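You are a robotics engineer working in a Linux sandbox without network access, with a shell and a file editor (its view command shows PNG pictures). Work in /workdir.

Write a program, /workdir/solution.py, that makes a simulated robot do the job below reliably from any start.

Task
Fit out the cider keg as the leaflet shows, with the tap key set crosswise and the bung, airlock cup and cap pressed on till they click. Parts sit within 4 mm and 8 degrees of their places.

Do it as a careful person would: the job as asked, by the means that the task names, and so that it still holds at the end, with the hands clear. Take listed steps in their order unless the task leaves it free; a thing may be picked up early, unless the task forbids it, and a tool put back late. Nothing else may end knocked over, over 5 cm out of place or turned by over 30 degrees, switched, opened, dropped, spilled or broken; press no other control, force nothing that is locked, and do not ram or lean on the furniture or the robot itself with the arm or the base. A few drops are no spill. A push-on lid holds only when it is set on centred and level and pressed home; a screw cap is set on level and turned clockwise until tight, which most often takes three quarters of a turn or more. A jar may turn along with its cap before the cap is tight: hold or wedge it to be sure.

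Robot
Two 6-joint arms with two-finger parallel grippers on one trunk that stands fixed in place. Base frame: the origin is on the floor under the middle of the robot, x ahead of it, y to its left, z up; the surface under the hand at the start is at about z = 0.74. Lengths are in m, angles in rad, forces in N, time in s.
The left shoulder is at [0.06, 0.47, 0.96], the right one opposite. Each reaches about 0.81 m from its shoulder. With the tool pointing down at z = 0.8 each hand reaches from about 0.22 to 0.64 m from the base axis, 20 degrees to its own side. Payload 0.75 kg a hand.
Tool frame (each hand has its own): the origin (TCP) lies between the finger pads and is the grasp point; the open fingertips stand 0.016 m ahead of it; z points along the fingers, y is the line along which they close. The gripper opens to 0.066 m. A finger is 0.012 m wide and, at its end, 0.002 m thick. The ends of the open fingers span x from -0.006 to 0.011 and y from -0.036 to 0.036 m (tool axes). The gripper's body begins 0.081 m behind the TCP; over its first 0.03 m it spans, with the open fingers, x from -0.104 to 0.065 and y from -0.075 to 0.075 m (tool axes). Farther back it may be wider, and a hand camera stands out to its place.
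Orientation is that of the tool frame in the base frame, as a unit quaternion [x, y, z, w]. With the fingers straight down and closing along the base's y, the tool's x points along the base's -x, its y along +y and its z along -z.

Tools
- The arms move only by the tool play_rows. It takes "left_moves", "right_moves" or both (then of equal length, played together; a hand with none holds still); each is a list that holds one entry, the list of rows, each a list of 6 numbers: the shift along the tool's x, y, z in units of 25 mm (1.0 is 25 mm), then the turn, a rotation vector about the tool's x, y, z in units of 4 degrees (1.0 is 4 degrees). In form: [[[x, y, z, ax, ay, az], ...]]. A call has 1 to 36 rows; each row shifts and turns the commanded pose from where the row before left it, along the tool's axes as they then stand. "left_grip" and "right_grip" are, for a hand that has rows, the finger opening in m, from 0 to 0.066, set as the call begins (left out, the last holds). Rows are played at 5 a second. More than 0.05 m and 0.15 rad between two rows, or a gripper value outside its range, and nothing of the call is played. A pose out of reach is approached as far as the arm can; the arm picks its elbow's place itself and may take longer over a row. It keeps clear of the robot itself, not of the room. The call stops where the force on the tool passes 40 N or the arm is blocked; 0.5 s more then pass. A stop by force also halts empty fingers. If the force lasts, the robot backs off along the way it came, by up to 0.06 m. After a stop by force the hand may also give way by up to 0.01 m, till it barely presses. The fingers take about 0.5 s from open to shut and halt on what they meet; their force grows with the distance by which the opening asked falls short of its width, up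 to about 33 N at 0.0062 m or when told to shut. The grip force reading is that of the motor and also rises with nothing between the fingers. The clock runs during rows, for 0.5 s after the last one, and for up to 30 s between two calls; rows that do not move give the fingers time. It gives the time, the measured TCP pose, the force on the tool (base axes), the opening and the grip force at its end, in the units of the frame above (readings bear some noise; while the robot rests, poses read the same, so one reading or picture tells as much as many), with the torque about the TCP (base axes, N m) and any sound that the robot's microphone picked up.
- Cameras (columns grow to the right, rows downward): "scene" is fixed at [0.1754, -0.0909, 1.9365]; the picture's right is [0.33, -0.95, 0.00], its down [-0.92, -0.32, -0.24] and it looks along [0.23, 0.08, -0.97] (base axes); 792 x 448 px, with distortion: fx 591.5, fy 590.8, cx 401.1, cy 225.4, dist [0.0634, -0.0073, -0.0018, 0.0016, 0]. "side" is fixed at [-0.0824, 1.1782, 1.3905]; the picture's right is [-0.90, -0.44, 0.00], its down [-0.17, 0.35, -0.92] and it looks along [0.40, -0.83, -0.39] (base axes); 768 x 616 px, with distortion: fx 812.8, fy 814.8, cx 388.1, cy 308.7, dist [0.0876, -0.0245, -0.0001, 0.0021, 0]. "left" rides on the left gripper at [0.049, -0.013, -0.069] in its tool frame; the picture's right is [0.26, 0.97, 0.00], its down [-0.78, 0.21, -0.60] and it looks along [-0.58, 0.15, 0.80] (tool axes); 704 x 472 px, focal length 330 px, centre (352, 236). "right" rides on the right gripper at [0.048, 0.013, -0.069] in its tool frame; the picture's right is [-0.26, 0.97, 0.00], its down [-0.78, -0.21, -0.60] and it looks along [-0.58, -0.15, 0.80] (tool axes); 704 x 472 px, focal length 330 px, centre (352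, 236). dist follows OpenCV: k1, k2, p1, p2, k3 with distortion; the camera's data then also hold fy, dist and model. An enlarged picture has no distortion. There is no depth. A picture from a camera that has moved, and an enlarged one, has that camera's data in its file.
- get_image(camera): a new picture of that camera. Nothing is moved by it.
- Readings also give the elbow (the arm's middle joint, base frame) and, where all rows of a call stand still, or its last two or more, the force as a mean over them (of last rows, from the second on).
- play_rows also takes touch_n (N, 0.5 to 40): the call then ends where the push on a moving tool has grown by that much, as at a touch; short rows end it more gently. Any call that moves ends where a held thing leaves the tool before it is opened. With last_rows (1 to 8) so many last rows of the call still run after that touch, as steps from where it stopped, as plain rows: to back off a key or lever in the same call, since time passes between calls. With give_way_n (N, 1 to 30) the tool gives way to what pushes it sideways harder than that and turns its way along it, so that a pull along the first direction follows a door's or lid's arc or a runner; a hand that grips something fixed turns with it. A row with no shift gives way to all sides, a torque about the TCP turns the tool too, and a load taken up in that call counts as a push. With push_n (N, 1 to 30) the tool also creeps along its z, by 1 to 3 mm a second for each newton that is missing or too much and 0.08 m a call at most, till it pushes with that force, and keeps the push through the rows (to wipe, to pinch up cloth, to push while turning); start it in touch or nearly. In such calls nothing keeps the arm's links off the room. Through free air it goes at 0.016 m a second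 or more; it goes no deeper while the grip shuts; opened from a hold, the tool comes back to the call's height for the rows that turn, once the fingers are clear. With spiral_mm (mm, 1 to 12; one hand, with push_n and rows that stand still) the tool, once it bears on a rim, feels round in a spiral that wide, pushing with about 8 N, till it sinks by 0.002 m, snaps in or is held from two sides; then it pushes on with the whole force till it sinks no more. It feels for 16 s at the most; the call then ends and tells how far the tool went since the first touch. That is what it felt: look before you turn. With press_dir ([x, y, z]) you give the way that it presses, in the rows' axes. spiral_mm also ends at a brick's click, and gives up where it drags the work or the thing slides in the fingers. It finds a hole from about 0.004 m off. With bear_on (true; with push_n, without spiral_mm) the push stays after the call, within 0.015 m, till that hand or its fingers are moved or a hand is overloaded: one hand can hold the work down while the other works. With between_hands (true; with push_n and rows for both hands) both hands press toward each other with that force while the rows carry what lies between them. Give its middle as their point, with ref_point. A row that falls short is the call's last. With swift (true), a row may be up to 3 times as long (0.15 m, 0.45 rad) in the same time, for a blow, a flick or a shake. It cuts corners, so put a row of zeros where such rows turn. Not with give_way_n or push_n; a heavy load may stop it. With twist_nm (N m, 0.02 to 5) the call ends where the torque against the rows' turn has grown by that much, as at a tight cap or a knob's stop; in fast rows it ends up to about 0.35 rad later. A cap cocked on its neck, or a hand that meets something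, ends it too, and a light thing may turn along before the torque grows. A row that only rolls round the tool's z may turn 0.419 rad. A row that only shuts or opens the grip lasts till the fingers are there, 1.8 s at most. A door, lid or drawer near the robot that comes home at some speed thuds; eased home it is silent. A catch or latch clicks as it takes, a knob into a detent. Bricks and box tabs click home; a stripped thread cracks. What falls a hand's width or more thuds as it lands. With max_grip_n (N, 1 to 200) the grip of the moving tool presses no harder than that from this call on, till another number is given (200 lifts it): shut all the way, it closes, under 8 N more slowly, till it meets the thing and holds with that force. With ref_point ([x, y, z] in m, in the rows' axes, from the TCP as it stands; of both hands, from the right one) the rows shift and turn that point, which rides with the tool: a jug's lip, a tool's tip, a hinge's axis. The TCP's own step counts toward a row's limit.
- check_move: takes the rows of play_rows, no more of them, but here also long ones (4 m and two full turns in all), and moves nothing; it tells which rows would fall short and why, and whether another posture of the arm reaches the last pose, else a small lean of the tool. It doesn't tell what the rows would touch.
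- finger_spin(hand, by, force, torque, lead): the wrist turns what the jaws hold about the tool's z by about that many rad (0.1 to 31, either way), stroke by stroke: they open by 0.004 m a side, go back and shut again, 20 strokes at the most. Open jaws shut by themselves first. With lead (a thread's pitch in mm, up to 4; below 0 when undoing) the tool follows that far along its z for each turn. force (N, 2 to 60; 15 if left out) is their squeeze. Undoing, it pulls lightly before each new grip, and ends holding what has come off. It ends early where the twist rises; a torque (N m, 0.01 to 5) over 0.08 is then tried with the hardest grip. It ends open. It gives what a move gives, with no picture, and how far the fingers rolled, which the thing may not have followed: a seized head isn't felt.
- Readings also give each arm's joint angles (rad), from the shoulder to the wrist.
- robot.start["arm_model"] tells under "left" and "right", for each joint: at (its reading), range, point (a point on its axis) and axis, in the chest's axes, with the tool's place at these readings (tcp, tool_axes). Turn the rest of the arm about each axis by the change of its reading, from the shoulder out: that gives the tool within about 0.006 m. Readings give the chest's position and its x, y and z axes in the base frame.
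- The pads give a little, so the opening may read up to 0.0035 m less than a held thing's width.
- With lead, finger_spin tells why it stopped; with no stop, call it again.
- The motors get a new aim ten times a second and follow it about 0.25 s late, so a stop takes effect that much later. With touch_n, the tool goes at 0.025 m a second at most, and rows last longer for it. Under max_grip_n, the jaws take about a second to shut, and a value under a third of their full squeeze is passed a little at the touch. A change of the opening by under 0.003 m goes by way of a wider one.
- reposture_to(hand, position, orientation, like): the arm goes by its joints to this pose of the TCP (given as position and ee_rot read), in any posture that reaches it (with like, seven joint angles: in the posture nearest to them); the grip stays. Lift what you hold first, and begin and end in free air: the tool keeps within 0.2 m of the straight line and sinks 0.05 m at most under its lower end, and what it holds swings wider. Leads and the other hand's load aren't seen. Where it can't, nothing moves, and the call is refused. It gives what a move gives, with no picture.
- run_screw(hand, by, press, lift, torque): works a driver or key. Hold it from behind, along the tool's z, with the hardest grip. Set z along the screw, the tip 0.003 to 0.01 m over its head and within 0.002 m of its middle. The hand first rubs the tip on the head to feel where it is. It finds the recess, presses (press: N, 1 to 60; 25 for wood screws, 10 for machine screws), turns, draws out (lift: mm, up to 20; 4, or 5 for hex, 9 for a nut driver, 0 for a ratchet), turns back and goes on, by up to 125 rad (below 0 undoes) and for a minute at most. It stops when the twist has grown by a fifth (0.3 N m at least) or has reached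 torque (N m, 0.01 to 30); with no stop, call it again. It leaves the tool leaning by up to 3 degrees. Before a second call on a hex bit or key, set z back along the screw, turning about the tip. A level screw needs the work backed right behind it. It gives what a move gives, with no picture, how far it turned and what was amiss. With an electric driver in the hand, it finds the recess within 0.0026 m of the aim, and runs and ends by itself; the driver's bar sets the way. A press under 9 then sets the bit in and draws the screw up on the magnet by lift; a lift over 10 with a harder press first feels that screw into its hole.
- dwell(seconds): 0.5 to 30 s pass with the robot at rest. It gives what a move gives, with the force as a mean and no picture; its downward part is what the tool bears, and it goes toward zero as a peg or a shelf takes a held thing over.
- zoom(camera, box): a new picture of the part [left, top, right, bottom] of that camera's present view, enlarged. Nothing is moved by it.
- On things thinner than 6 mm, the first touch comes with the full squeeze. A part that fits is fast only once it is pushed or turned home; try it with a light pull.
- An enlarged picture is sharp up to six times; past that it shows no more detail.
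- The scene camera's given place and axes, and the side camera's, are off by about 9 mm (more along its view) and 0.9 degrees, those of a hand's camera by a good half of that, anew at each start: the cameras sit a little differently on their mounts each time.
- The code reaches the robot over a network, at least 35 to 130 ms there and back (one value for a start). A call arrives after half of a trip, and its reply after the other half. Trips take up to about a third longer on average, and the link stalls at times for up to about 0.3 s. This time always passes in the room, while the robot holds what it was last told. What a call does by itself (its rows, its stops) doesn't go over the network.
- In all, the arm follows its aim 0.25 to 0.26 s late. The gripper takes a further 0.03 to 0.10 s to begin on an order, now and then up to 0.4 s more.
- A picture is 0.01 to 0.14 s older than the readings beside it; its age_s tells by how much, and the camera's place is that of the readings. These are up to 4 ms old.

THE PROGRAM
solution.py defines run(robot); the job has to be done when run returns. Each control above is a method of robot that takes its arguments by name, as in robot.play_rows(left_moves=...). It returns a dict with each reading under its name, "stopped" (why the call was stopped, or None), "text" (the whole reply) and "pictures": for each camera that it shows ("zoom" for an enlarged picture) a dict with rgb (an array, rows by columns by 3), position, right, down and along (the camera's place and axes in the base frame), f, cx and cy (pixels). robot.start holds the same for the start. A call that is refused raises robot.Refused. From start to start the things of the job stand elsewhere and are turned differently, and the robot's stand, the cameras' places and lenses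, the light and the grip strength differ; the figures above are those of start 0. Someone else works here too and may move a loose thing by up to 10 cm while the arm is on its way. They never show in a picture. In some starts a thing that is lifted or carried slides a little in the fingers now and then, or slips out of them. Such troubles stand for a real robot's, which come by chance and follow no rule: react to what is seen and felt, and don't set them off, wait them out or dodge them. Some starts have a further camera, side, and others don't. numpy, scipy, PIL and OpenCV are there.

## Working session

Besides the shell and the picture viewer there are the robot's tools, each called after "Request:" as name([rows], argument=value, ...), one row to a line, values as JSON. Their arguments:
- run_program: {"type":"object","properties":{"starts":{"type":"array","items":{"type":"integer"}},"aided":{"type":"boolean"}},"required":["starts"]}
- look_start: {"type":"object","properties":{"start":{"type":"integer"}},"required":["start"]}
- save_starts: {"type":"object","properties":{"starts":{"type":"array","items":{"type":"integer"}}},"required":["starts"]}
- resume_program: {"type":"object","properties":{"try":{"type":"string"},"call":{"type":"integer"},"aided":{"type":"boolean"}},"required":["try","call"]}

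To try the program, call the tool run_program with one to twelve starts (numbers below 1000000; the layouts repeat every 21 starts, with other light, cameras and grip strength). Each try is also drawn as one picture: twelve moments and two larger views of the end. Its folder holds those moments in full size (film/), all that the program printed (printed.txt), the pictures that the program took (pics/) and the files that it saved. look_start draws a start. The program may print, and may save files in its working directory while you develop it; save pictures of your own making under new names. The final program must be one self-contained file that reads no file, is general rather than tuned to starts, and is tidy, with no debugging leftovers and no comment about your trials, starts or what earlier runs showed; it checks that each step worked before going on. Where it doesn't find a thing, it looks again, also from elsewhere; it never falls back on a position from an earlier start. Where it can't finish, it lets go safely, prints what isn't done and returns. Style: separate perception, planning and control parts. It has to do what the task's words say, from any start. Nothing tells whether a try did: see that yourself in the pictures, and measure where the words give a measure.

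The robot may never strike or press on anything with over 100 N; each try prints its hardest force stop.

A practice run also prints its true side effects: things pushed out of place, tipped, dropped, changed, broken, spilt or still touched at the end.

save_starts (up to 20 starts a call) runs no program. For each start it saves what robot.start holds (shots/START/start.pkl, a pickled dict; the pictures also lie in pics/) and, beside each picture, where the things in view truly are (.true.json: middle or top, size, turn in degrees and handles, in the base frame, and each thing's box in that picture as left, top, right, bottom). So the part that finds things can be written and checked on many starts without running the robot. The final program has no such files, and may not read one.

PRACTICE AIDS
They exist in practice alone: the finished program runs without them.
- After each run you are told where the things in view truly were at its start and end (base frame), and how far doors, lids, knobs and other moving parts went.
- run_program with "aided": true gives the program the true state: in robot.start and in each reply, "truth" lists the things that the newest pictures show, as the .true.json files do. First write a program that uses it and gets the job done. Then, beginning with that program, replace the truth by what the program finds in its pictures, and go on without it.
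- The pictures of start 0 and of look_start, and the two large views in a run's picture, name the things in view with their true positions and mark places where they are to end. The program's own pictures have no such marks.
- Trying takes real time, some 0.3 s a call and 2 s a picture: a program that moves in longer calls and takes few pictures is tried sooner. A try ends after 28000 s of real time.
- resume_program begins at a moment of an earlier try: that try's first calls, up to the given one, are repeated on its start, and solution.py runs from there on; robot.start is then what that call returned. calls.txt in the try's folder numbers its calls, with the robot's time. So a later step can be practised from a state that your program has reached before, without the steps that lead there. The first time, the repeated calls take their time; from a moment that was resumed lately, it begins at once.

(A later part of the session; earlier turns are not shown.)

```bash
cd /workdir; cat src/e_sight.py src/d_belief.py
```

```text
# ======================================================================================
# Perception: finding things and keeping track of them
# ======================================================================================

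TABLE_LOW, TABLE_HIGH = np.array([0.17, -0.68]), np.array([0.92, 0.68])
CELL = 2.5 * MM

# Colours as log(red / green) and log(blue / green), less those of the table, and how many
# times as strong they can look.
TINTS = {"keg": (0.42, -0.39, 1.2), "tall block": (0.26, -0.26, 1.2), "low block": (0.23, -0.23, 1.2),
         "key": (0.39, -0.36, 1.2), "thermometer": (0.13, -0.08, 2.2), "bung": (0.67, -0.36, 1.3),
         "cup": (0.08, -0.06, 3.2), "bell": (0.28, -0.72, 1.5), "cap": (0.84, -0.11, 1.4),
         "leaflet": (0.13, -0.1, 2.0)}

# The ways a thing can rest: its tilt, and the angles (degrees) that it may be turned to.
ANY_WAY, HALF_WAY = range(0, 360, 15), range(0, 180, 15)
RESTS = {"keg": [(0, range(0, 360, 10))], "tall block": [(0, range(0, 180, 8))],
         "low block": [(0, range(0, 90, 10))], "leaflet": [(0, range(-126, -50, 4))],
         "key": [(80, ANY_WAY), (180, HALF_WAY)],
         "thermometer": [(0, [0]), (180, [0]), (74, ANY_WAY)],
         "bung": [(0, [0]), (180, [0]), (66, ANY_WAY), (90, ANY_WAY)],
         "cup": [(0, [0]), (180, [0]), (90, ANY_WAY)],
         "bell": [(0, [0]), (180, [0]), (90, ANY_WAY)],
         "cap": [(0, [0]), (180, [0]), (90, ANY_WAY)]}

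# The radii of the mouths of the parts that look much the same either way up.
MOUTHS = {"bell": 9 * MM, "cap": 18.3 * MM}

KEY_TURNS = pose(rotation=rot_about(2, np.arange(0, 180, 30) * DEG))
KEY_HOLES = (pose(np.array([[33, 0, 48], [-33, 0, 48]]) * MM)[:, None] @ KEY_TURNS).reshape(-1, 4, 4)
IN_HOLE = spread(0.7 * MM, (1 * DEG, 1 * DEG, 10 * DEG))

ENOUGH_EDGES = 25
FIT_NOISE = spread(0.2 * MM, 0.15 * DEG)
SLID = spread((3 * MM, 0.2 * MM, 3 * MM), (1 * DEG, 5 * DEG, 1 * DEG))
ASKEW = spread((1.5 * MM, 1.5 * MM, 4 * MM), 4 * DEG)
READING_NOISE = spread(0.35 * MM, 0.1 * DEG)


@functools.lru_cache(None)
def filling(name):
    """Points all through a thing, in its own frame."""
    shape = SHAPES[name]
    points = np.random.default_rng(0).uniform(shape.low, shape.high, (6000, 3))
    return points[shape.distance(points) < 0][:500]


def resting(name, turn, spot):
    """The pose of a thing that rests on the table, turned so, with its middle over the spot."""
    shape = SHAPES[name]
    lowest = shape.low[2] if turn[2, 2] > 0.999 else (shape.edges(np.ones(3), 2 * MM)[0] @ turn[2]).min()
    return pose(np.r_[spot[:2] - (turn @ shape.middle)[:2], TABLE_Z - lowest], turn)


def within_reach(points):
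    """Whether points are on that part of the table where the loose things can be."""
    x, y = points[..., 0], np.abs(points[..., 1])
    return (x < 0.8) & (y < 0.62) & (x + y < 1.25)


def colour_logs(rgb):
    """Red and blue against green, the brightness, and whether the colour is washed out."""
    red, green, blue = np.moveaxis(np.log(rgb + 10), -1, 0)
    return np.stack([red - green, blue - green, (red + green + blue) / 3, rgb[..., 0] > BURNT], -1)


def likeness(name, colours):
    """How well colours, less that of the table round them, go with a thing (0 to 1)."""
    tint, most = np.array(TINTS[name][:2]), TINTS[name][2]
    strength = np.linalg.norm(tint)
    nearest = np.clip(colours[..., :2] @ tint / (tint @ tint), 0.8 - 0.13 / strength * colours[..., 3], most)[..., None] * tint
    alike = np.exp(-0.5 * np.sum((colours[..., :2] - nearest) ** 2, -1) / (0.028 + 0.11 * strength) ** 2)
    return alike * np.clip(colours[..., 2] / 0.16, 0, 1) if SHAPES[name].clear else alike


def gapes(view, name, frame):
    """Whether the upper end of a standing part is darker than its rim, as its mouth is."""
    shape, angles = SHAPES[name], np.arange(0, 360, 10) * DEG
    centre = apply(frame, shape.middle) + shape.middle[2] * UP
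    radii = np.array([0.3 * MOUTHS[name], 0.7 * MOUTHS[name], (MOUTHS[name] + shape.high[0]) / 2])
    shades = view.sample(view.project(centre + radii[:, None, None] * rot_about(2, angles)[:, :, 0])).mean(-1)
    return np.median(shades[:2]) < 0.9 * np.median(shades[2])


class TableMap:
    """What a view shows of the table, as colours on a level grid."""

    def __init__(self, view, covers):
        self.view = view
        self.grid = np.stack(np.meshgrid(*(np.arange(a, b, CELL) for a, b in zip(TABLE_LOW, TABLE_HIGH)),
                                         TABLE_Z, indexing="ij"), -1)[:, :, 0]
        pixels = view.project(self.grid)
        coarse = self.grid[::2, ::2]
        behind = hidden(coarse.reshape(-1, 3), view.eye, covers).reshape(coarse.shape[:2])
        behind = behind.repeat(2, 0).repeat(2, 1)[:len(pixels), :pixels.shape[1]]
        self.free = view.contains(pixels) & ~behind
        logs = colour_logs(view.sample(pixels))
        usual = np.median(logs[self.free], 0) if self.free.any() else np.zeros(4)
        bare = (self.free & (np.linalg.norm(logs[..., :2] - usual[:2], axis=-1) < 0.06))[..., None].astype(np.float32)
        sums = cv2.GaussianBlur(np.concatenate([logs * bare, bare], -1), (0, 0), 16)
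        self.ground = (sums[..., :4] + 0.01 * usual) / (sums[..., 4:] + 0.01)
        self.colours = logs - self.ground
        plain = cv2.findNonZero(cv2.erode(bare[..., 0].astype(np.uint8), np.ones((9, 9))))
        self.table = np.zeros(self.free.shape, np.uint8)
        if plain is not None:
            cv2.fillConvexPoly(self.table, cv2.convexHull(plain), 1)

    def ground_at(self, point):
        behind = self.view.on_level(self.view.project(point), TABLE_Z)
        i, j = np.clip(((behind[:2] - TABLE_LOW) / CELL).astype(int), 0, np.array(self.free.shape) - 1)
        return self.ground[i, j]

    def spots(self, name, count):
        """The likeliest places of a thing's middle, by its colour and size."""
        shape = SHAPES[name]
        alike = (likeness(name, self.colours) * self.free * (name == "leaflet" or self.table)).astype(np.float32)
        size = 0.3 * np.prod((shape.high - shape.low)[:2]) ** 0.5 / CELL
        score = cv2.GaussianBlur(alike, (0, 0), size) - cv2.GaussianBlur(alike, (0, 0), 2.5 * size)
        peaks = (score >= cv2.dilate(score, np.ones((4 * int(size) + 1,) * 2))) & (score > 0.04)
        points = self.grid[peaks][np.argsort(-score[peaks])]
        spots = [self.view.on_level(self.view.project(point), TABLE_Z + shape.middle[2]) for point in points]
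        return [spot for spot in spots if name == "leaflet" or within_reach(spot)][:count]


class Sight:
    """Takes pictures and enters what they show into the belief.

    refuted: for each thing, the places where it was believed to be and then proved not to be.
    """

    def __init__(self, robot, belief):
        self.robot, self.belief, self.refuted = robot, belief, {name: [] for name in SHAPES}
        self.lenses = {camera: View.of(robot.start["pictures"][camera]) for camera in ("scene", *SIDES)}
        belief.put("scene camera", self.lenses["scene"].frame, SCENE_CAMERA_ERROR)
        self.mounts = {side: inverse(belief[side]) @ self.lenses[side].frame for side in SIDES}
        for side in SIDES:
            belief.put(side + " camera", self.mounts[side], HAND_CAMERA_ERROR, side)
            belief.put(side + " fingers", np.eye(4), spread(1e-5, 1e-5), side)

    def view(self, camera, point=None, half_width=None):
        """A new picture, enlarged round a point if one is given."""
        lens = self.lenses[camera].at(self.belief[camera + " camera"])
        half, middle = lens.size / 2, lens.size / 2
        if point is not None:
            half = half * np.clip(half_width / lens.pixel_size(point) / half.min(), 1 / 6, 1)
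            middle = np.clip(lens.project(point), half, lens.size - half)
        if camera in SIDES and half[0] > 0.45 * lens.size[0]:
            picture = self.robot.get_image(camera=camera)["pictures"][camera]
        else:
            box_ = np.clip(np.r_[middle - half, middle + half], 0, np.tile(lens.size, 2)).round(1)
            picture = self.robot.zoom(camera=camera, box=box_.tolist())["pictures"]["zoom"]
        view = View.of(picture)
        if camera in SIDES:
            joints = self.belief.arms[camera].joints(view.frame @ inverse(self.mounts[camera]))
            if np.abs(joints - self.belief.joints[camera]).max() < 0.05:
                self.belief.joints[camera] = joints
        view.camera = camera
        return view

    def aligned(self, view):
        return view.at(self.belief[view.camera + " camera"])

    def covers(self, camera, *but):
        """What may stand between a camera and a thing."""
        arms = [(*link, 1.5 * MM if side == camera else 8 * MM) for side in SIDES for link in self.belief.body(side)]
        return arms + [(*thing, 1.2 * MM) for thing in self.belief.things(*but)]

    def match(self, view, name, shape, covers, noise):
        """Fits a thing near where it is expected. Returns the fit and its prior covariance."""
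        expected = self.belief[name]
        prior = self.belief.doubt(name, view.camera + " camera") + noise
        view, middle = self.aligned(view), apply(expected, shape.middle)
        to_middle = lever(middle - expected[:3, 3])[:3]
        across = (view.frame[:3, :2].T @ to_middle)
        doubt = np.sqrt(np.linalg.eigvalsh(across @ prior @ across.T)[-1])
        starts = [expected]
        if doubt > 0.8 * MM:
            cell = max(shape.radius / 70, doubt / 14, view.pixel_size(middle))
            starts += [frame for _, frame in scan(view, shape, [expected], 3.5 * doubt, cell, covers)]
        reach = np.clip(3 * doubt, 1.5 * MM, max(shape.radius / 14, 2.5 * MM))
        fits = [fit_pose([view], shape, start, expected, prior, covers, reach) for start in starts]
        for fit in fits:
            step = step_between(expected, fit.frame)
            fit.score *= np.exp(-max(step @ np.linalg.solve(prior, step) - 9, 0) / 60) * min(fit.count / ENOUGH_EDGES, 1)
        return max(fits, key=lambda fit: fit.score), prior

    def measure(self, view, name):
        """Corrects the belief by a thing's place in the view. False if it isn't there, None if it is hidden."""
        noise = FIT_NOISE if self.belief.parent[name] == view.camera else FIT_NOISE + READING_NOISE
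        fit, prior = self.match(view, name, SHAPES[name], self.covers(view.camera, name), noise)
        if fit.score < least_score(name):
            return None if fit.count < ENOUGH_EDGES else False
        self.belief.learn(name, view.camera + " camera", fit, prior)
        return True

    def check(self, camera, name):
        """Measures a thing in a new picture that is enlarged round it."""
        shape = SHAPES[name]
        doubt = np.sqrt(np.diag(self.belief.doubt(name, camera + " camera"))[:3].max())
        middle = apply(self.belief[name], shape.middle)
        return self.measure(self.view(camera, middle, 1.1 * shape.radius + 3 * doubt + 5 * MM), name)

    def confirm(self, side, names, within=np.inf):
        """Measures things with a hand's camera and returns those that aren't there.

        The scene camera is asked too if one isn't seen, or if the last one's place beside
        the first is less sure than within.
        """
        view = self.view(side)
        found = {name: [self.measure(view, name)] for name in names}
        if not all(map(any, found.values())) or np.diag(self.belief.doubt(names[-1], names[0]))[:2].max() > within ** 2:
            points = np.array([apply(self.belief[name], SHAPES[name].middle) for name in names])
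            view = self.view("scene", points.mean(0), 0.13)
            for name in names:
                found[name].append(self.measure(view, name))
        return [name for name in names if False in found[name] and True not in found[name]]

    def track(self, side, name):
        """Measures a part in a hand or in its seat, searching wider if it has shifted. False if it isn't seen."""
        view, covariance = self.view(side), self.belief.covariance.copy()
        doubt, pivot = (SLID, PAD) if self.belief.parent[name] in SIDES else (ASKEW, None)
        for share in (0, 1, 4):
            self.belief.loosen(name, share * doubt, pivot)
            if self.measure(view, name):
                return True
        self.belief.covariance = covariance
        return False

    def measure_fingers(self, view):
        """Finds where a hand's camera sits by the fingers in its picture."""
        name = view.camera + " fingers"
        shape = finger_ends(round(self.belief.opening[view.camera] / MM, 1))
        fit, prior = self.match(view, name, shape, [], spread(0.1 * MM, 0.1 * DEG))
        if fit.score > 0.7:
            self.belief.learn(name, view.camera + " camera", fit, prior)
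        return fit.score > 0.7

    def table_map(self, view, *but):
        covers = [(shape, frame, margin + 4 * MM) for shape, frame, margin in self.covers(view.camera, *but)]
        return TableMap(self.aligned(view), [*covers, (STAND, np.eye(4), 15 * MM)])

    def in_view(self, camera, points, belief):
        """Which of the points a camera has a clear view of."""
        lens = self.lenses[camera].at(belief[camera + " camera"])
        covers = [(*thing, 15 * MM) for thing in belief.things("cup") + belief.body("left") + belief.body("right")]
        seen = lens.contains(lens.project(points), 25) & (np.linalg.norm(points - lens.eye, axis=1) < 0.0025 * lens.focal)
        seen[seen] = ~hidden(points[seen], lens.eye, covers)
        return seen

    def search(self, view, name):
        """Looks for a thing all over the table that the view shows. False if it isn't there."""
        table, best = self.table_map(view, name), None
        for spot in table.spots(name, 7):
            if any(np.linalg.norm(apply(frame, shape.middle) - spot) < 25 * MM for shape, frame in self.belief.things()):
                continue
            close = self.view(view.camera, spot, 1.5 * SHAPES[name].radius + 20 * MM)
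            fit, prior = self.recognise(self.aligned(close), view.camera, name, spot, table)
            fit.score *= 0.85 ** sum(np.linalg.norm(place - spot) < 40 * MM for place in self.refuted[name])
            if best is None or fit.score > best[0].score:
                best = fit, prior, close
            if fit.score > least_score(name) + 0.15:
                break
        if best is None or best[0].score < least_score(name):
            return False
        fit, prior, close = best
        turn = fit.frame[:3, :3] if name in PARTS else rot_about(2, heading_of(fit.frame))
        self.belief.put(name, resting(name, turn, apply(fit.frame, SHAPES[name].middle)), prior)
        prior = self.belief.doubt(name, view.camera + " camera") + FIT_NOISE
        fit = fit_pose([self.aligned(close)], SHAPES[name], fit.frame, self.belief[name], prior,
                       self.covers(view.camera, name), 2 * MM)
        self.belief.learn(name, view.camera + " camera", fit, prior)
        return True

    def search_on(self, camera, name, base, frames, doubt):
        """Looks for a part near some poses on another thing. False if it isn't there."""
        if base not in self.belief:
            return False
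        middle = np.mean([apply(self.belief[base] @ frame, SHAPES[name].middle) for frame in frames], 0)
        view, scores = self.view(camera, middle, 70 * MM), []
        for frame in frames:
            self.belief.put(name, frame, doubt, base)
            scores.append(self.match(view, name, SHAPES[name], self.covers(camera, name), FIT_NOISE)[0].score)
        self.belief.put(name, frames[np.argmax(scores)], doubt, base)
        if not self.measure(view, name):
            self.belief.drop(name)
        return name in self.belief

    def recognise(self, view, camera, name, spot, table):
        """The best fit of a thing near a spot, over all the ways that it can rest."""
        shape, covers = SHAPES[name], self.covers(camera, name)
        cell = max(shape.radius / 45, 0.7 * MM)
        best = Fit(None, None, 0.0, 0), None
        for tilt, headings in RESTS[name]:
            turns = [rot_about(2, heading * DEG) @ rot_about(0, tilt * DEG) for heading in headings]
            frames = [resting(name, turn, spot) for turn in turns]
            height, sway = (5 * MM, (2 if tilt % 180 == 0 else 7) * DEG) if name in PARTS else (0.3 * MM, 0.1 * DEG)
            rest = spread((50 * MM, 50 * MM, height), (sway, sway, 10 * DEG))
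            slack = rest + self.level_doubt(camera, spot)
            for _, start in scan(view, shape, frames, 0.6 * shape.radius + 10 * MM, cell, covers):
                turn = min(turns, key=lambda turn: -np.sum(turn * start[:3, :3]))
                middle = view.on_level(view.project(apply(start, shape.middle)), apply(frames[0], shape.middle)[2])
                expected = resting(name, turn, middle)
                fit = fit_pose([view], shape, expected, expected, slack, covers, 6 * cell, 4)
                inside = apply(fit.frame, filling(name))
                inside = inside[~hidden(inside, view.eye, covers) & view.contains(view.project(inside))]
                if len(inside) < 60:
                    continue
                colours = colour_logs(view.sample(view.project(inside)[None])) - table.ground_at(spot)
                fit.score *= min(1, likeness(name, colours).mean() / 0.3) * min(1, fit.count / 40)
                fit.score *= 1 if tilt == 0 or name == "thermometer" else 0.9
                if name in MOUTHS and tilt % 180 == 0 and gapes(view, name, fit.frame) != (tilt == 180):
                    fit.score *= 0.7
                if fit.score > best[0].score:
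                    best = fit, rest
        return best

    def level_doubt(self, camera, point):
        """The covariance of the table's pose at a point, as a camera sees it."""
        frame, slope = self.belief.locate(camera + " camera")
        slope = lever(point - frame[:3, 3]) @ slope
        return slope @ self.belief.covariance @ slope.T


PARTS = ["key", "thermometer", "bung", "cup", "bell", "cap"]


def least_score(name):
    return 0.36 if SHAPES[name].clear else 0.5


def heading_of(frame):
    return np.arctan2(frame[1, 0], frame[0, 0])


# ======================================================================================
# Perception: what is known of the arms, the cameras and the things
# ======================================================================================

JOINT_ERRORS = np.diag((np.array([1.2, 0.5, 0.6, 3.0, 2.0, 3.0]) * DEG) ** 2)
HAND_CAMERA_ERROR = spread(4 * MM, 0.45 * DEG)
SCENE_CAMERA_ERROR = spread(12 * MM, 0.8 * DEG)


class Belief:
    """A Kalman filter over the joint offsets, the camera mounts and the poses of things.

    Each pose is kept in the frame of its parent: the room (None), a hand or another thing.
    A hand's entry is its arm's six joint offsets.
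    """

    def __init__(self, arms):
        self.arms, self.joints, self.opening = arms, {}, {}
        self.value, self.parent, self.slot, self.covariance = {}, {}, {}, np.zeros((0, 0))
        for side in arms:
            self.put(side, np.zeros(6), JOINT_ERRORS)

    def put(self, name, value, covariance, parent=None):
        """Enters a thing anew, forgetting what was known of it."""
        if name not in self.slot:
            self.slot[name] = slice(len(self.covariance), len(self.covariance) + 6)
            self.covariance = np.pad(self.covariance, (0, 6))
        slot = self.slot[name]
        self.covariance[slot], self.covariance[:, slot] = 0, 0
        self.covariance[slot, slot] = covariance
        self.value[name], self.parent[name] = value, parent

    def drop(self, name):
        self.value.pop(name, None)

    def __contains__(self, name):
        return name in self.value and (self.parent[name] is None or self.parent[name] in self)

    def __getitem__(self, name):
        return self.locate(name)[0]

    def locate(self, name):
        """The pose in the room, and how it moves with the filter's state."""
        slope = np.zeros((6, len(self.covariance)))
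        if name is None:
            return np.eye(4), slope
        if name in self.arms:
            joints = self.joints[name] + self.value[name]
            slope[:, self.slot[name]] = self.arms[name].jacobian(joints)
            return self.arms[name].tool(joints), slope
        base, slope = self.locate(self.parent[name])
        frame = base @ self.value[name]
        slope = lever(frame[:3, 3] - base[:3, 3]) @ slope
        slope[:, self.slot[name]] = np.kron(np.eye(2), base[:3, :3])
        return frame, slope

    def rides_on(self, name, base):
        return name is not None and (name == base or self.rides_on(self.parent[name], base))

    def things(self, *but):
        """Every known thing as (shape, pose)."""
        return [(shape, self[name]) for name, shape in SHAPES.items() if name in self and name not in but]

    def body(self, side):
        return self.arms[side].body(self.joints[side] + self.value[side], self.opening[side])

    def posed(self, side, joints):
        """The belief as it would be with an arm at other true joint angles."""
        belief = copy.copy(self)
        belief.joints = {**self.joints, side: joints - self.value[side]}
        return belief

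    def relative(self, name, other):
        """The thing's pose in the room, and how it moves with the state as seen from the other."""
        (frame, slope), (base, base_slope) = self.locate(name), self.locate(other)
        return frame, slope - lever(frame[:3, 3] - base[:3, 3]) @ base_slope

    def doubt(self, name, other):
        slope = self.relative(name, other)[1]
        return slope @ self.covariance @ slope.T

    def loosen(self, name, covariance, pivot=None):
        """Allows for the thing having moved, round a pivot; both are given in its parent's frame."""
        if pivot is not None:
            shift = lever(self.value[name][:3, 3] - pivot)
            covariance = shift @ covariance @ shift.T
        self.covariance[self.slot[name], self.slot[name]] += covariance

    def learn(self, name, other, fit, prior):
        """Takes in a fit of the thing as seen from the other, made under that prior covariance."""
        frame, slope = self.relative(name, other)
        gain = self.covariance @ slope.T @ np.linalg.inv(prior)
        step = step_between(frame, fit.frame)
        change = gain @ step
        curvature = spread(0.03 * np.linalg.norm(step[:3]), 0.03 * np.linalg.norm(step[3:]))
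        self.covariance = self.covariance - gain @ (prior - fit.covariance - curvature) @ gain.T
        for key, value in self.value.items():
            part = change[self.slot[key]]
            self.value[key] = value + part if key in self.arms else nudged(value, part)
```

```bash
cd /workdir; cat src/g_control.py; sed -n 1,176p src/b_shapes.py
```

```text
# ======================================================================================
# Control: moving soft arms that have friction in their joints
# ======================================================================================

# Each joint's friction and the droop under the arm's weight (rad): a fixed part, and parts
# for each metre that the hand lies out from the shoulder and from the elbow.
SLACK = np.array([[2.7, 5, 5.2, 2.6, 3, 2.5], [0, 32, 0, 0, 0, 0], [0, 0, 6, 0, 0, 0]]) * 1e-3
DROOP = np.array([[0, -2.4, 1, 0, 0, 0], [0, 57, 0, 0, 0, 0], [0, 0, 14, 0, 0, 0]]) * 1e-3
STIFFNESS = np.array([75, 190, 400, 18, 65, 18])
FAST, SLOW, GENTLE = 32 * MM, 10 * MM, 4 * MM
MOST_ROWS, HARDEST_PUSH = 36, 33
SHOULDER = np.arange(6) == 1


class Setback(Exception):
    """A step did not work out."""


def rows_through(tools):
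    """The rows that lead the tool through the poses; long steps are split."""
    rows = []
    for start, end in zip(tools, tools[1:]):
        step = step_between(np.eye(4), inverse(start) @ end)
        count = 1 + int(max(np.linalg.norm(step[:3]) / 0.048, np.linalg.norm(step[3:]) / 0.145))
        for done in range(count):
            shift = rot(-step[3:] * done / count) @ step[:3]
            rows.append((np.r_[shift / (25 * MM), step[3:] / (4 * DEG)] / count).tolist())
    return rows


def levers(arm, joints):
    elbow, wrist, tool, _ = arm.chain(joints)
    hand = wrist + 0.06 * tool[..., :3, 2]
    lengths = [np.linalg.norm((hand - pivot)[..., :2], axis=-1) for pivot in (arm.shoulder, elbow)]
    return np.stack([np.ones_like(lengths[0]), *lengths], -1)


def paced(arm, path, pace):
    """Postures along a path, one for each row, that start and end softly."""
    tools = arm.tool(path)
    shifts = np.linalg.norm(np.diff(tools[:, :3, 3], axis=0), axis=1)
    turns = np.maximum(Rotation.from_matrix(inverse(tools[:-1])[:, :3, :3] @ tools[1:, :3, :3]).magnitude(),
                       np.abs(np.diff(path, axis=0)).max(1))
    gone = np.r_[0, np.cumsum(np.maximum(shifts, 0.27 * turns) + 1e-9)]
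    count = int(gone[-1] / pace) + 3
    speeds = np.minimum(np.minimum(np.arange(1, count + 1) / 2, np.arange(count, 0, -1) / 3), 1)
    marks = np.cumsum(speeds) / speeds.sum() * gone[-1]
    return np.stack([np.interp(marks, gone, column) for column in path.T], -1)


class Control:
    """Drives the arms and keeps the belief's readings up to date.

    A joint moves only once its aim leads it by its SLACK. The robot doesn't tell its aim, so
    that is reckoned from the rows and corrected by where the joints come to rest.
    snaps and pops count the catches that were heard to take and to come loose.
    """

    def __init__(self, robot, belief):
        self.robot, self.belief = robot, belief
        self.snaps = self.pops = 0
        self.read(robot.start)
        self.aim = dict(belief.joints)

    def read(self, reply):
        self.reply = reply
        for side in SIDES:
            self.belief.joints[side] = np.array(reply[side + "_joint angles"])[MOVING_JOINTS]
            self.belief.opening[side] = reply[side + "_finger_gap"]
        heard = str(reply.get("heard"))
        self.snaps += heard.count("snap") + heard.count("click")
        self.pops += heard.count("pop")

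    def play(self, side, aims, **options):
        """Leads the arm's aim through the joint angles."""
        arm, joints = self.belief.arms[side], np.vstack([self.aim[side], aims])
        rows = rows_through(arm.tool(joints - levers(arm, joints) @ DROOP))
        for first in range(0, len(rows), MOST_ROWS):
            self.read(self.robot.play_rows(**{side + "_moves": [rows[first:first + MOST_ROWS]]}, **options))
            if self.reply["stopped"]:
                self.aim[side] = self.belief.joints[side] + levers(arm, self.belief.joints[side]) @ DROOP
                raise Setback(f"the {side} arm was stopped: {self.reply['stopped']}")
        self.aim[side] = aims[-1]

    def follow(self, side, path, pace, free=True):
        """Moves along a path of true joint angles; free is False where the hand may touch something."""
        arm = self.belief.arms[side]
        last = expected = self.belief.joints[side]
        lead, aims, postures = self.aim[side] - last, [], paced(arm, path, pace) - self.belief.value[side]
        for joints, slack in zip(postures, levers(arm, postures) @ SLACK):
            lead = np.clip(lead + 8 * (joints - last), -slack, slack)
            aims.append(joints + lead)
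            last, expected = joints, np.clip(expected, aims[-1] - slack, aims[-1] + slack)
        self.play(side, aims)
        size, surprise = min(np.abs(path[-1] - path[0]).max(), 1), self.belief.joints[side] - expected
        if free:
            self.aim[side] = self.aim[side] + surprise - np.clip((0.55 - 0.4 * size) * surprise, -0.003, 0.003)
        self.belief.loosen(side, np.eye(6) * (0.0006 * size) ** 2)

    def line(self, side, goal, pace=SLOW, free=True):
        """Moves the tool straight to a pose. Returns the step by which it fell short."""
        arm, start = self.belief.arms[side], self.belief[side]
        path = arm.joints(np.array([nudged(start, share * step_between(start, goal)) for share in np.linspace(0, 1, 13)]))
        if not arm.ease(path[1:]).min() > -0.05 or np.abs(np.diff(path, axis=0)).max() > 0.4:
            raise Setback(f"the {side} arm doesn't reach")
        self.follow(side, path, pace, free)
        return step_between(self.belief[side], goal)

    def settle(self, side, goal, within, pace=SLOW):
        """Moves the tool to a pose through free air, till it is there to within a distance."""
        for _ in range(4):
            short = self.line(side, goal, pace)
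            if np.linalg.norm(short[:3] * [1, 1, 0.5]) < within and np.linalg.norm(short[3:]) < 12 * within:
                return
        if np.linalg.norm(short[:3]) > 2 * within + 3 * MM:
            raise Setback(f"the {side} hand is held up")

    def drag(self, side, goal):
        """Moves a heavy thing; the hand aims past the goal by as much as it lags."""
        lag = np.zeros(6)
        for _ in range(3):
            self.line(side, nudged(goal, lag), GENTLE, free=False)
            short = step_between(self.belief[side], goal)
            if np.linalg.norm(short[:2]) < 6 * MM:
                break
            lag[:2] += 0.8 * short[:2]

    def yield_per_newton(self, side, point):
        """How far each joint's aim must lead for a point of the hand to bear down with one newton."""
        jacobian = self.belief.arms[side].jacobian(self.belief.joints[side] + self.belief.value[side])
        return jacobian.T @ np.r_[-UP, np.cross(point - self.belief[side][:3, 3], -UP)] / STIFFNESS

    def push(self, side, point, forces):
        """Bears down at a point with each force in turn till a catch takes, then eases off."""
        snaps = self.snaps
        for force in forces:
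            joints, give = self.belief.joints[side], force * self.yield_per_newton(side, point)
            slack = levers(self.belief.arms[side], joints) @ SLACK
            goal = joints + give + np.clip(3 * give, -slack, slack)
            self.play(side, np.linspace(self.aim[side], goal, 4)[[1, 2, 3, 3]])
            if self.snaps > snaps or np.linalg.norm(self.reply[side + "_contact_force"]) > HARDEST_PUSH:
                break

    def tap(self, side, level, force):
        """Lowers the fingertips on to a level face, presses with one short stroke and lifts them.

        Only the shoulder moves, so that they push straight down; the other joints are braced.
        The way down shows by how much its aim has to lead it.
        """
        arm, start = self.belief.arms[side], self.belief.joints[side]
        slack, tip = SHOULDER * (levers(arm, start) @ SLACK), apply(self.belief[side], FINGERTIP)
        sink = SHOULDER / np.linalg.norm((tip - arm.shoulder)[:2])
        self.play(side, start + slack + np.outer([0, 0.5, 1], sink * max(tip[2] - level - 2.5 * MM, 1 * MM)))
        tip = apply(self.belief[side], FINGERTIP)
        touch = np.where(SHOULDER, self.aim[side] + sink * (tip[2] - level), self.belief.joints[side])
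        stroke = touch + np.outer([0, 0.5, 1, 1], force * self.yield_per_newton(side, tip))
        self.play(side, [*stroke, start - slack - sink * 10 * MM])

    def relax(self, side):
        self.play(side, np.linspace(self.aim[side], self.belief.joints[side], 3)[1:])

    def grip(self, side, opening):
        """Opens or shuts the fingers. Returns the gap that is left."""
        self.play(side, [self.aim[side]], **{side + "_grip": float(opening)})
        return self.belief.opening[side]


def barrel_radius(x):
    return 75.8 - 13.8 * (x / 100) ** 2


def socket(radius, bore, bottom, top, x):
    """An upright tube with a chamfered mouth, x along the keg."""
    profile = [(0, bottom), (radius, bottom), (radius, top), (bore + 1.5, top), (bore, top - 1.5),
               (bore, bottom + 2), (0, bottom + 2)]
    return Lathe(profile, [(radius, bottom), (radius, top), (bore, top - 1.5)], pose([x * MM, 0, 0]))


def lengthwise(height):
    return pose(height * MM * UP, rot_about(1, np.pi / 2))


def hole_rim(radius, height, x=0):
    return Lathe([(0, height - 1), (radius, height - 1), (radius, height), (0, height)], [(radius, height)],
                 pose([x * MM, 0, 0]))


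# The keg's origin is on the table under the bunghole, with x toward the tap. A part's origin
# is at its lower end as fitted, with z upward.
SHAPES = {
    "keg": Shape(
        Lathe([(0, -94), (57, -94), (57, -100), *((barrel_radius(x), x) for x in range(-100, 101, 20)),
               (57, 100), (57, 94), (0, 94)],
              [(barrel_radius(x) + 0.6, end * x) for x in (27.8, 40, 83.6, 97.8) for end in (1, -1)],
              lengthwise(95.8)),
        Lathe([(0, 160), (21.9, 160), (21.9, 179.1), (13.2, 179.1), (13.2, 165), (0, 165)],
              [(21.9, 179.1), (13.2, 179.1)]),
        socket(8.8, 3.35, 160, 183, -51.8),
        socket(12, 7.3, 50.2, 77, 141.7),
        Lathe([(0, 29), (5.5, 29), (7, 51), (0, 51)], frame=pose([141.7 * MM, 0, 0])),
        Lathe([(0, 94), (8.2, 94), (8.2, 132), (0, 132)], frame=lengthwise(62.9)),
        *(Hull([(end * x, side * y, z) for x in (55.5, 72) for y, z in ((76.4, 0), (76.4, 15), (50, 50))
                for side in (1, -1)]) for end in (1, -1))),
    "tall block": Shape(box((-65, 65), (-40, 40), (0, 72), drawn=True)),
    "low block": Shape(box((-35, 35), (-35, 35), (0, 28), drawn=True), hole_rim(5.3, 28)),
    "key": Shape(
        Lathe([(0, 0), (5.5, 0), (7, 2), (7, 24), (10.5, 24), (10.5, 28), (4.5, 34), (0, 34)],
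              [(5.5, 0), (7, 2), (10.5, 24), (10.5, 28)]),
        box((-22, 22), (-6, 6), (34, 46), drawn=True, rounding=2)),
    "thermometer": Shape(Lathe([(0, 0), (1.2, 0), (3, 6), (3, 60), (20, 64), (20, 76), (0, 76)],
                               [(1.2, 0), (20, 64), (20, 76)])),
    "bung": Shape(Lathe([(5.2, 0), (11.2, 0), (13, 5), (13, 17), (18, 17), (18, 29.2), (17.2, 30), (6.7, 30),
                         (5.2, 28.5)], [(11.2, 0), (18, 17), (18, 29.2), (5.2, 28.5)])),
    "cup": Shape(Lathe([(0, 0), (3.4, 0), (4.9, 3), (4.9, 23), (18, 26), (18, 72), (15.5, 72), (15.5, 29), (4.9, 29),
                        (4.9, 75), (3.1, 79), (0, 79)], [(3.4, 0), (18, 26), (18, 72), (15.5, 72), (3.1, 79)]),
                 clear=True),
    "bell": Shape(Lathe([(0, 0), (11, 0), (11, 43), (9, 45), (0, 45)], [(11, 0), (9, 0), (11.2, 43), (9, 45)])),
    "cap": Shape(Lathe([(0, 0), (21, 0), (21, 25), (19, 27), (0, 27)], [(21, 0), (18.3, 0), (21, 25), (19, 27)])),
    "leaflet": Shape(Hull([(x, y, z) for y, z in ((0, 0), (151, 265), (193, 0)) for x in (-210, 210)],
                          [(0, 1), (0, 2), (1, 3), (2, 3)])),
}
STAND = Shape(box((-300, 170), (-650, 650), (700, 820)),
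              *(box((-25, 145), (y - 85, y + 85), (740, 930), rounding=60) for y in (470, -470)))

PAD = np.array([3.4, 0, 8]) * MM
FINGERTIP = np.array([7, 0, 16.3]) * MM
WIDEST = 66 * MM


@functools.lru_cache(64)
def finger_ends(opening):
    """The tapered ends of both fingers in the tool frame, for an opening in mm."""
    corners = [(8.2, -0.1, 16.3), (-1.4, -0.1, 16.3), (17.1, 4.1, -26.7), (-16.7, 4.1, -26.7),
               (8.2, 2.7, 16.3), (-1.4, 2.7, 16.3), (17.1, 20.8, -26.7), (-16.7, 20.8, -26.7)]
    return Shape(*(Hull([(x, end * (opening / 2 + y), z) for x, y, z in corners], [(0, 1), (1, 3), (4, 6)])
                   for end in (1, -1)))


@functools.lru_cache(64)
def hand_shape(opening):
    """The whole hand in the tool frame, as a thing to see past and to keep clear of."""
    root = [(18, -26), (22, -38), (30, -44), (34, -52), (31, -60), (24, -81), (-24, -81), (-28, -55), (-17, -26)]
    roots = [Hull([(x, end * (opening / 2 + y), z) for x, z in root for y in (3, 22 if z > -30 else 31)])
             for end in (1, -1)]
    return Shape(*finger_ends(opening).solids, *roots, box((-35, 35), (-75, 75), (-105, -81)),
                 box((-35, 35), (-35, 35), (-220, -105)), box((-112, -35), (-24, 24), (-140, -92)),
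                 box((30, 65), (-25, 25), (-100, -72)))


def beads(start, end):
    """Balls (x, y, z, radius) that fill the tapered rod between two balls given in mm."""
    start, end = np.array(start, float), np.array(end, float)
    length, share, out = np.linalg.norm(end[:3] - start[:3]), 0.0, []
    while share < 1:
        out.append(start + share * (end - start))
        share += max(out[-1][3], 2.5) / max(length, 1e-6)
    return np.array(out + [end]) * MM


@functools.lru_cache(64)
def hand_balls(opening):
    """The hand as balls in the tool frame, for sweeping it through the room."""
    finger = np.vstack([beads((0, 1.4, 15, 1.4), (-8.5, 12.5, -27, 8.5)),
                        beads((6.8, 1.4, 15, 1.4), (9, 12.5, -27, 8.5)),
                        beads((-10, 14, -38, 11), (-14, 17, -62, 16)),
                        beads((12, 14, -38, 11), (19, 17, -55, 16))]) + [0, opening * MM / 2, 0, 0]
    return np.vstack([finger, finger * [1, -1, 1, 1],
                      beads((18, -60, -95, 19), (18, 60, -95, 19)), beads((-18, -60, -95, 19), (-18, 60, -95, 19)),
                      beads((0, 0, -120, 38), (0, 0, -200, 40)), beads((-45, 0, -110, 18), (-88, 0, -116, 31)),
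                      beads((52, -10, -75, 18), (52, 10, -75, 18))])


# ======================================================================================
# Geometry: the arms
# ======================================================================================

UPPER_ARM, FOREARM, HAND = 0.30594, 0.3, 0.1997
ELBOW_BEND = np.arctan2(0.06, 0.3)
MOVING_JOINTS = [0, 1, 3, 4, 5, 6]
LINK = Shape(box((-42, 42), (-42, 42), (-30, 330), rounding=25))
FINGERS_DOWN = np.diag([-1.0, 1.0, -1.0])


def leaning(heading, lean):
    """The tool's axes with the fingers leaning from straight down toward a heading."""
    return rot_about(2, heading) @ rot_about(1, -np.asarray(lean)) @ FINGERS_DOWN


class Kinematics:
    """One arm's geometry. Joint angles come in sets of six, one set or many."""

    def __init__(self, side, start):
        model = start["arm_model"][side]
        self.shoulder = np.array(start["chest position"]) + model["point"][1]
        self.limits = np.array(model["range"])[MOVING_JOINTS]
        self.mirror = -SIDES[side]

    def chain(self, joints):
        """The elbow, the wrist, the tool's pose and the six joint axes."""
        q = np.moveaxis(np.asarray(joints, float), -1, 0)
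        waist = rot_about(2, self.mirror * q[0])
        elbow = self.shoulder + (waist @ rot_about(1, q[1] + ELBOW_BEND))[..., 2] * UPPER_ARM
        forearm = waist @ rot_about(1, q[1] + q[2]) @ rot_about(2, self.mirror * q[3])
        wrist = elbow + forearm[..., 2] * FOREARM
        tool = forearm @ rot_about(1, q[4]) @ rot_about(2, self.mirror * q[5])
        axes = [self.mirror * waist[..., 2], waist[..., 1], waist[..., 1],
                self.mirror * forearm[..., 2], forearm[..., 1], self.mirror * tool[..., 2]]
        return elbow, wrist, pose(wrist + tool[..., 2] * HAND, tool), axes

    def tool(self, joints):
        return self.chain(joints)[2]

    def body(self, joints, opening):
        """The hand, the forearm and the upper arm as (shape, pose)."""
        elbow, wrist, tool, _ = self.chain(joints)
        return [(hand_shape(round(opening / MM)), tool), (LINK, pose(elbow, rot_between(UP, wrist - elbow))),
                (LINK, pose(self.shoulder, rot_between(UP, elbow - self.shoulder)))]

    def jacobian(self, joints):
        elbow, wrist, tool, axes = self.chain(joints)
        pivots = np.array([self.shoulder, self.shoulder, elbow, wrist, wrist, wrist])
        return np.c_[np.cross(axes, tool[:3, 3] - pivots), axes].T

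    def joints(self, tool):
        """The joint angles for a tool pose; not a number where it is out of reach."""
        wrist = tool[..., :3, 3] - tool[..., :3, 2] * HAND - self.shoulder
        heading, span = np.arctan2(wrist[..., 1], wrist[..., 0]), np.linalg.norm(wrist, axis=-1)
        with np.errstate(invalid="ignore"):
            lift = np.arccos(wrist[..., 2] / span) - np.arccos(
                (UPPER_ARM ** 2 + span ** 2 - FOREARM ** 2) / (2 * UPPER_ARM * span))
            bend = np.arccos((span ** 2 - UPPER_ARM ** 2 - FOREARM ** 2) / (2 * UPPER_ARM * FOREARM))
        rest = np.swapaxes(rot_about(2, heading) @ rot_about(1, lift + bend), -1, -2) @ tool[..., :3, :3]
        return np.stack([self.mirror * heading, lift - ELBOW_BEND, bend + ELBOW_BEND,
                         self.mirror * np.arctan2(rest[..., 1, 2], rest[..., 0, 2]),
                         np.arccos(np.clip(rest[..., 2, 2], -1, 1)),
                         self.mirror * np.arctan2(rest[..., 2, 1], -rest[..., 2, 0])], -1)

    def ease(self, joints):
        """How far the posture is from a limit, a straight elbow or a straight wrist (rad)."""
        low = np.maximum(self.limits[:, 0], [-9, -9, ELBOW_BEND + 0.25, -9, 0.2, -9])
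        return np.nan_to_num(np.minimum(joints - low, self.limits[:, 1] - joints).min(-1), nan=-1.0)
```

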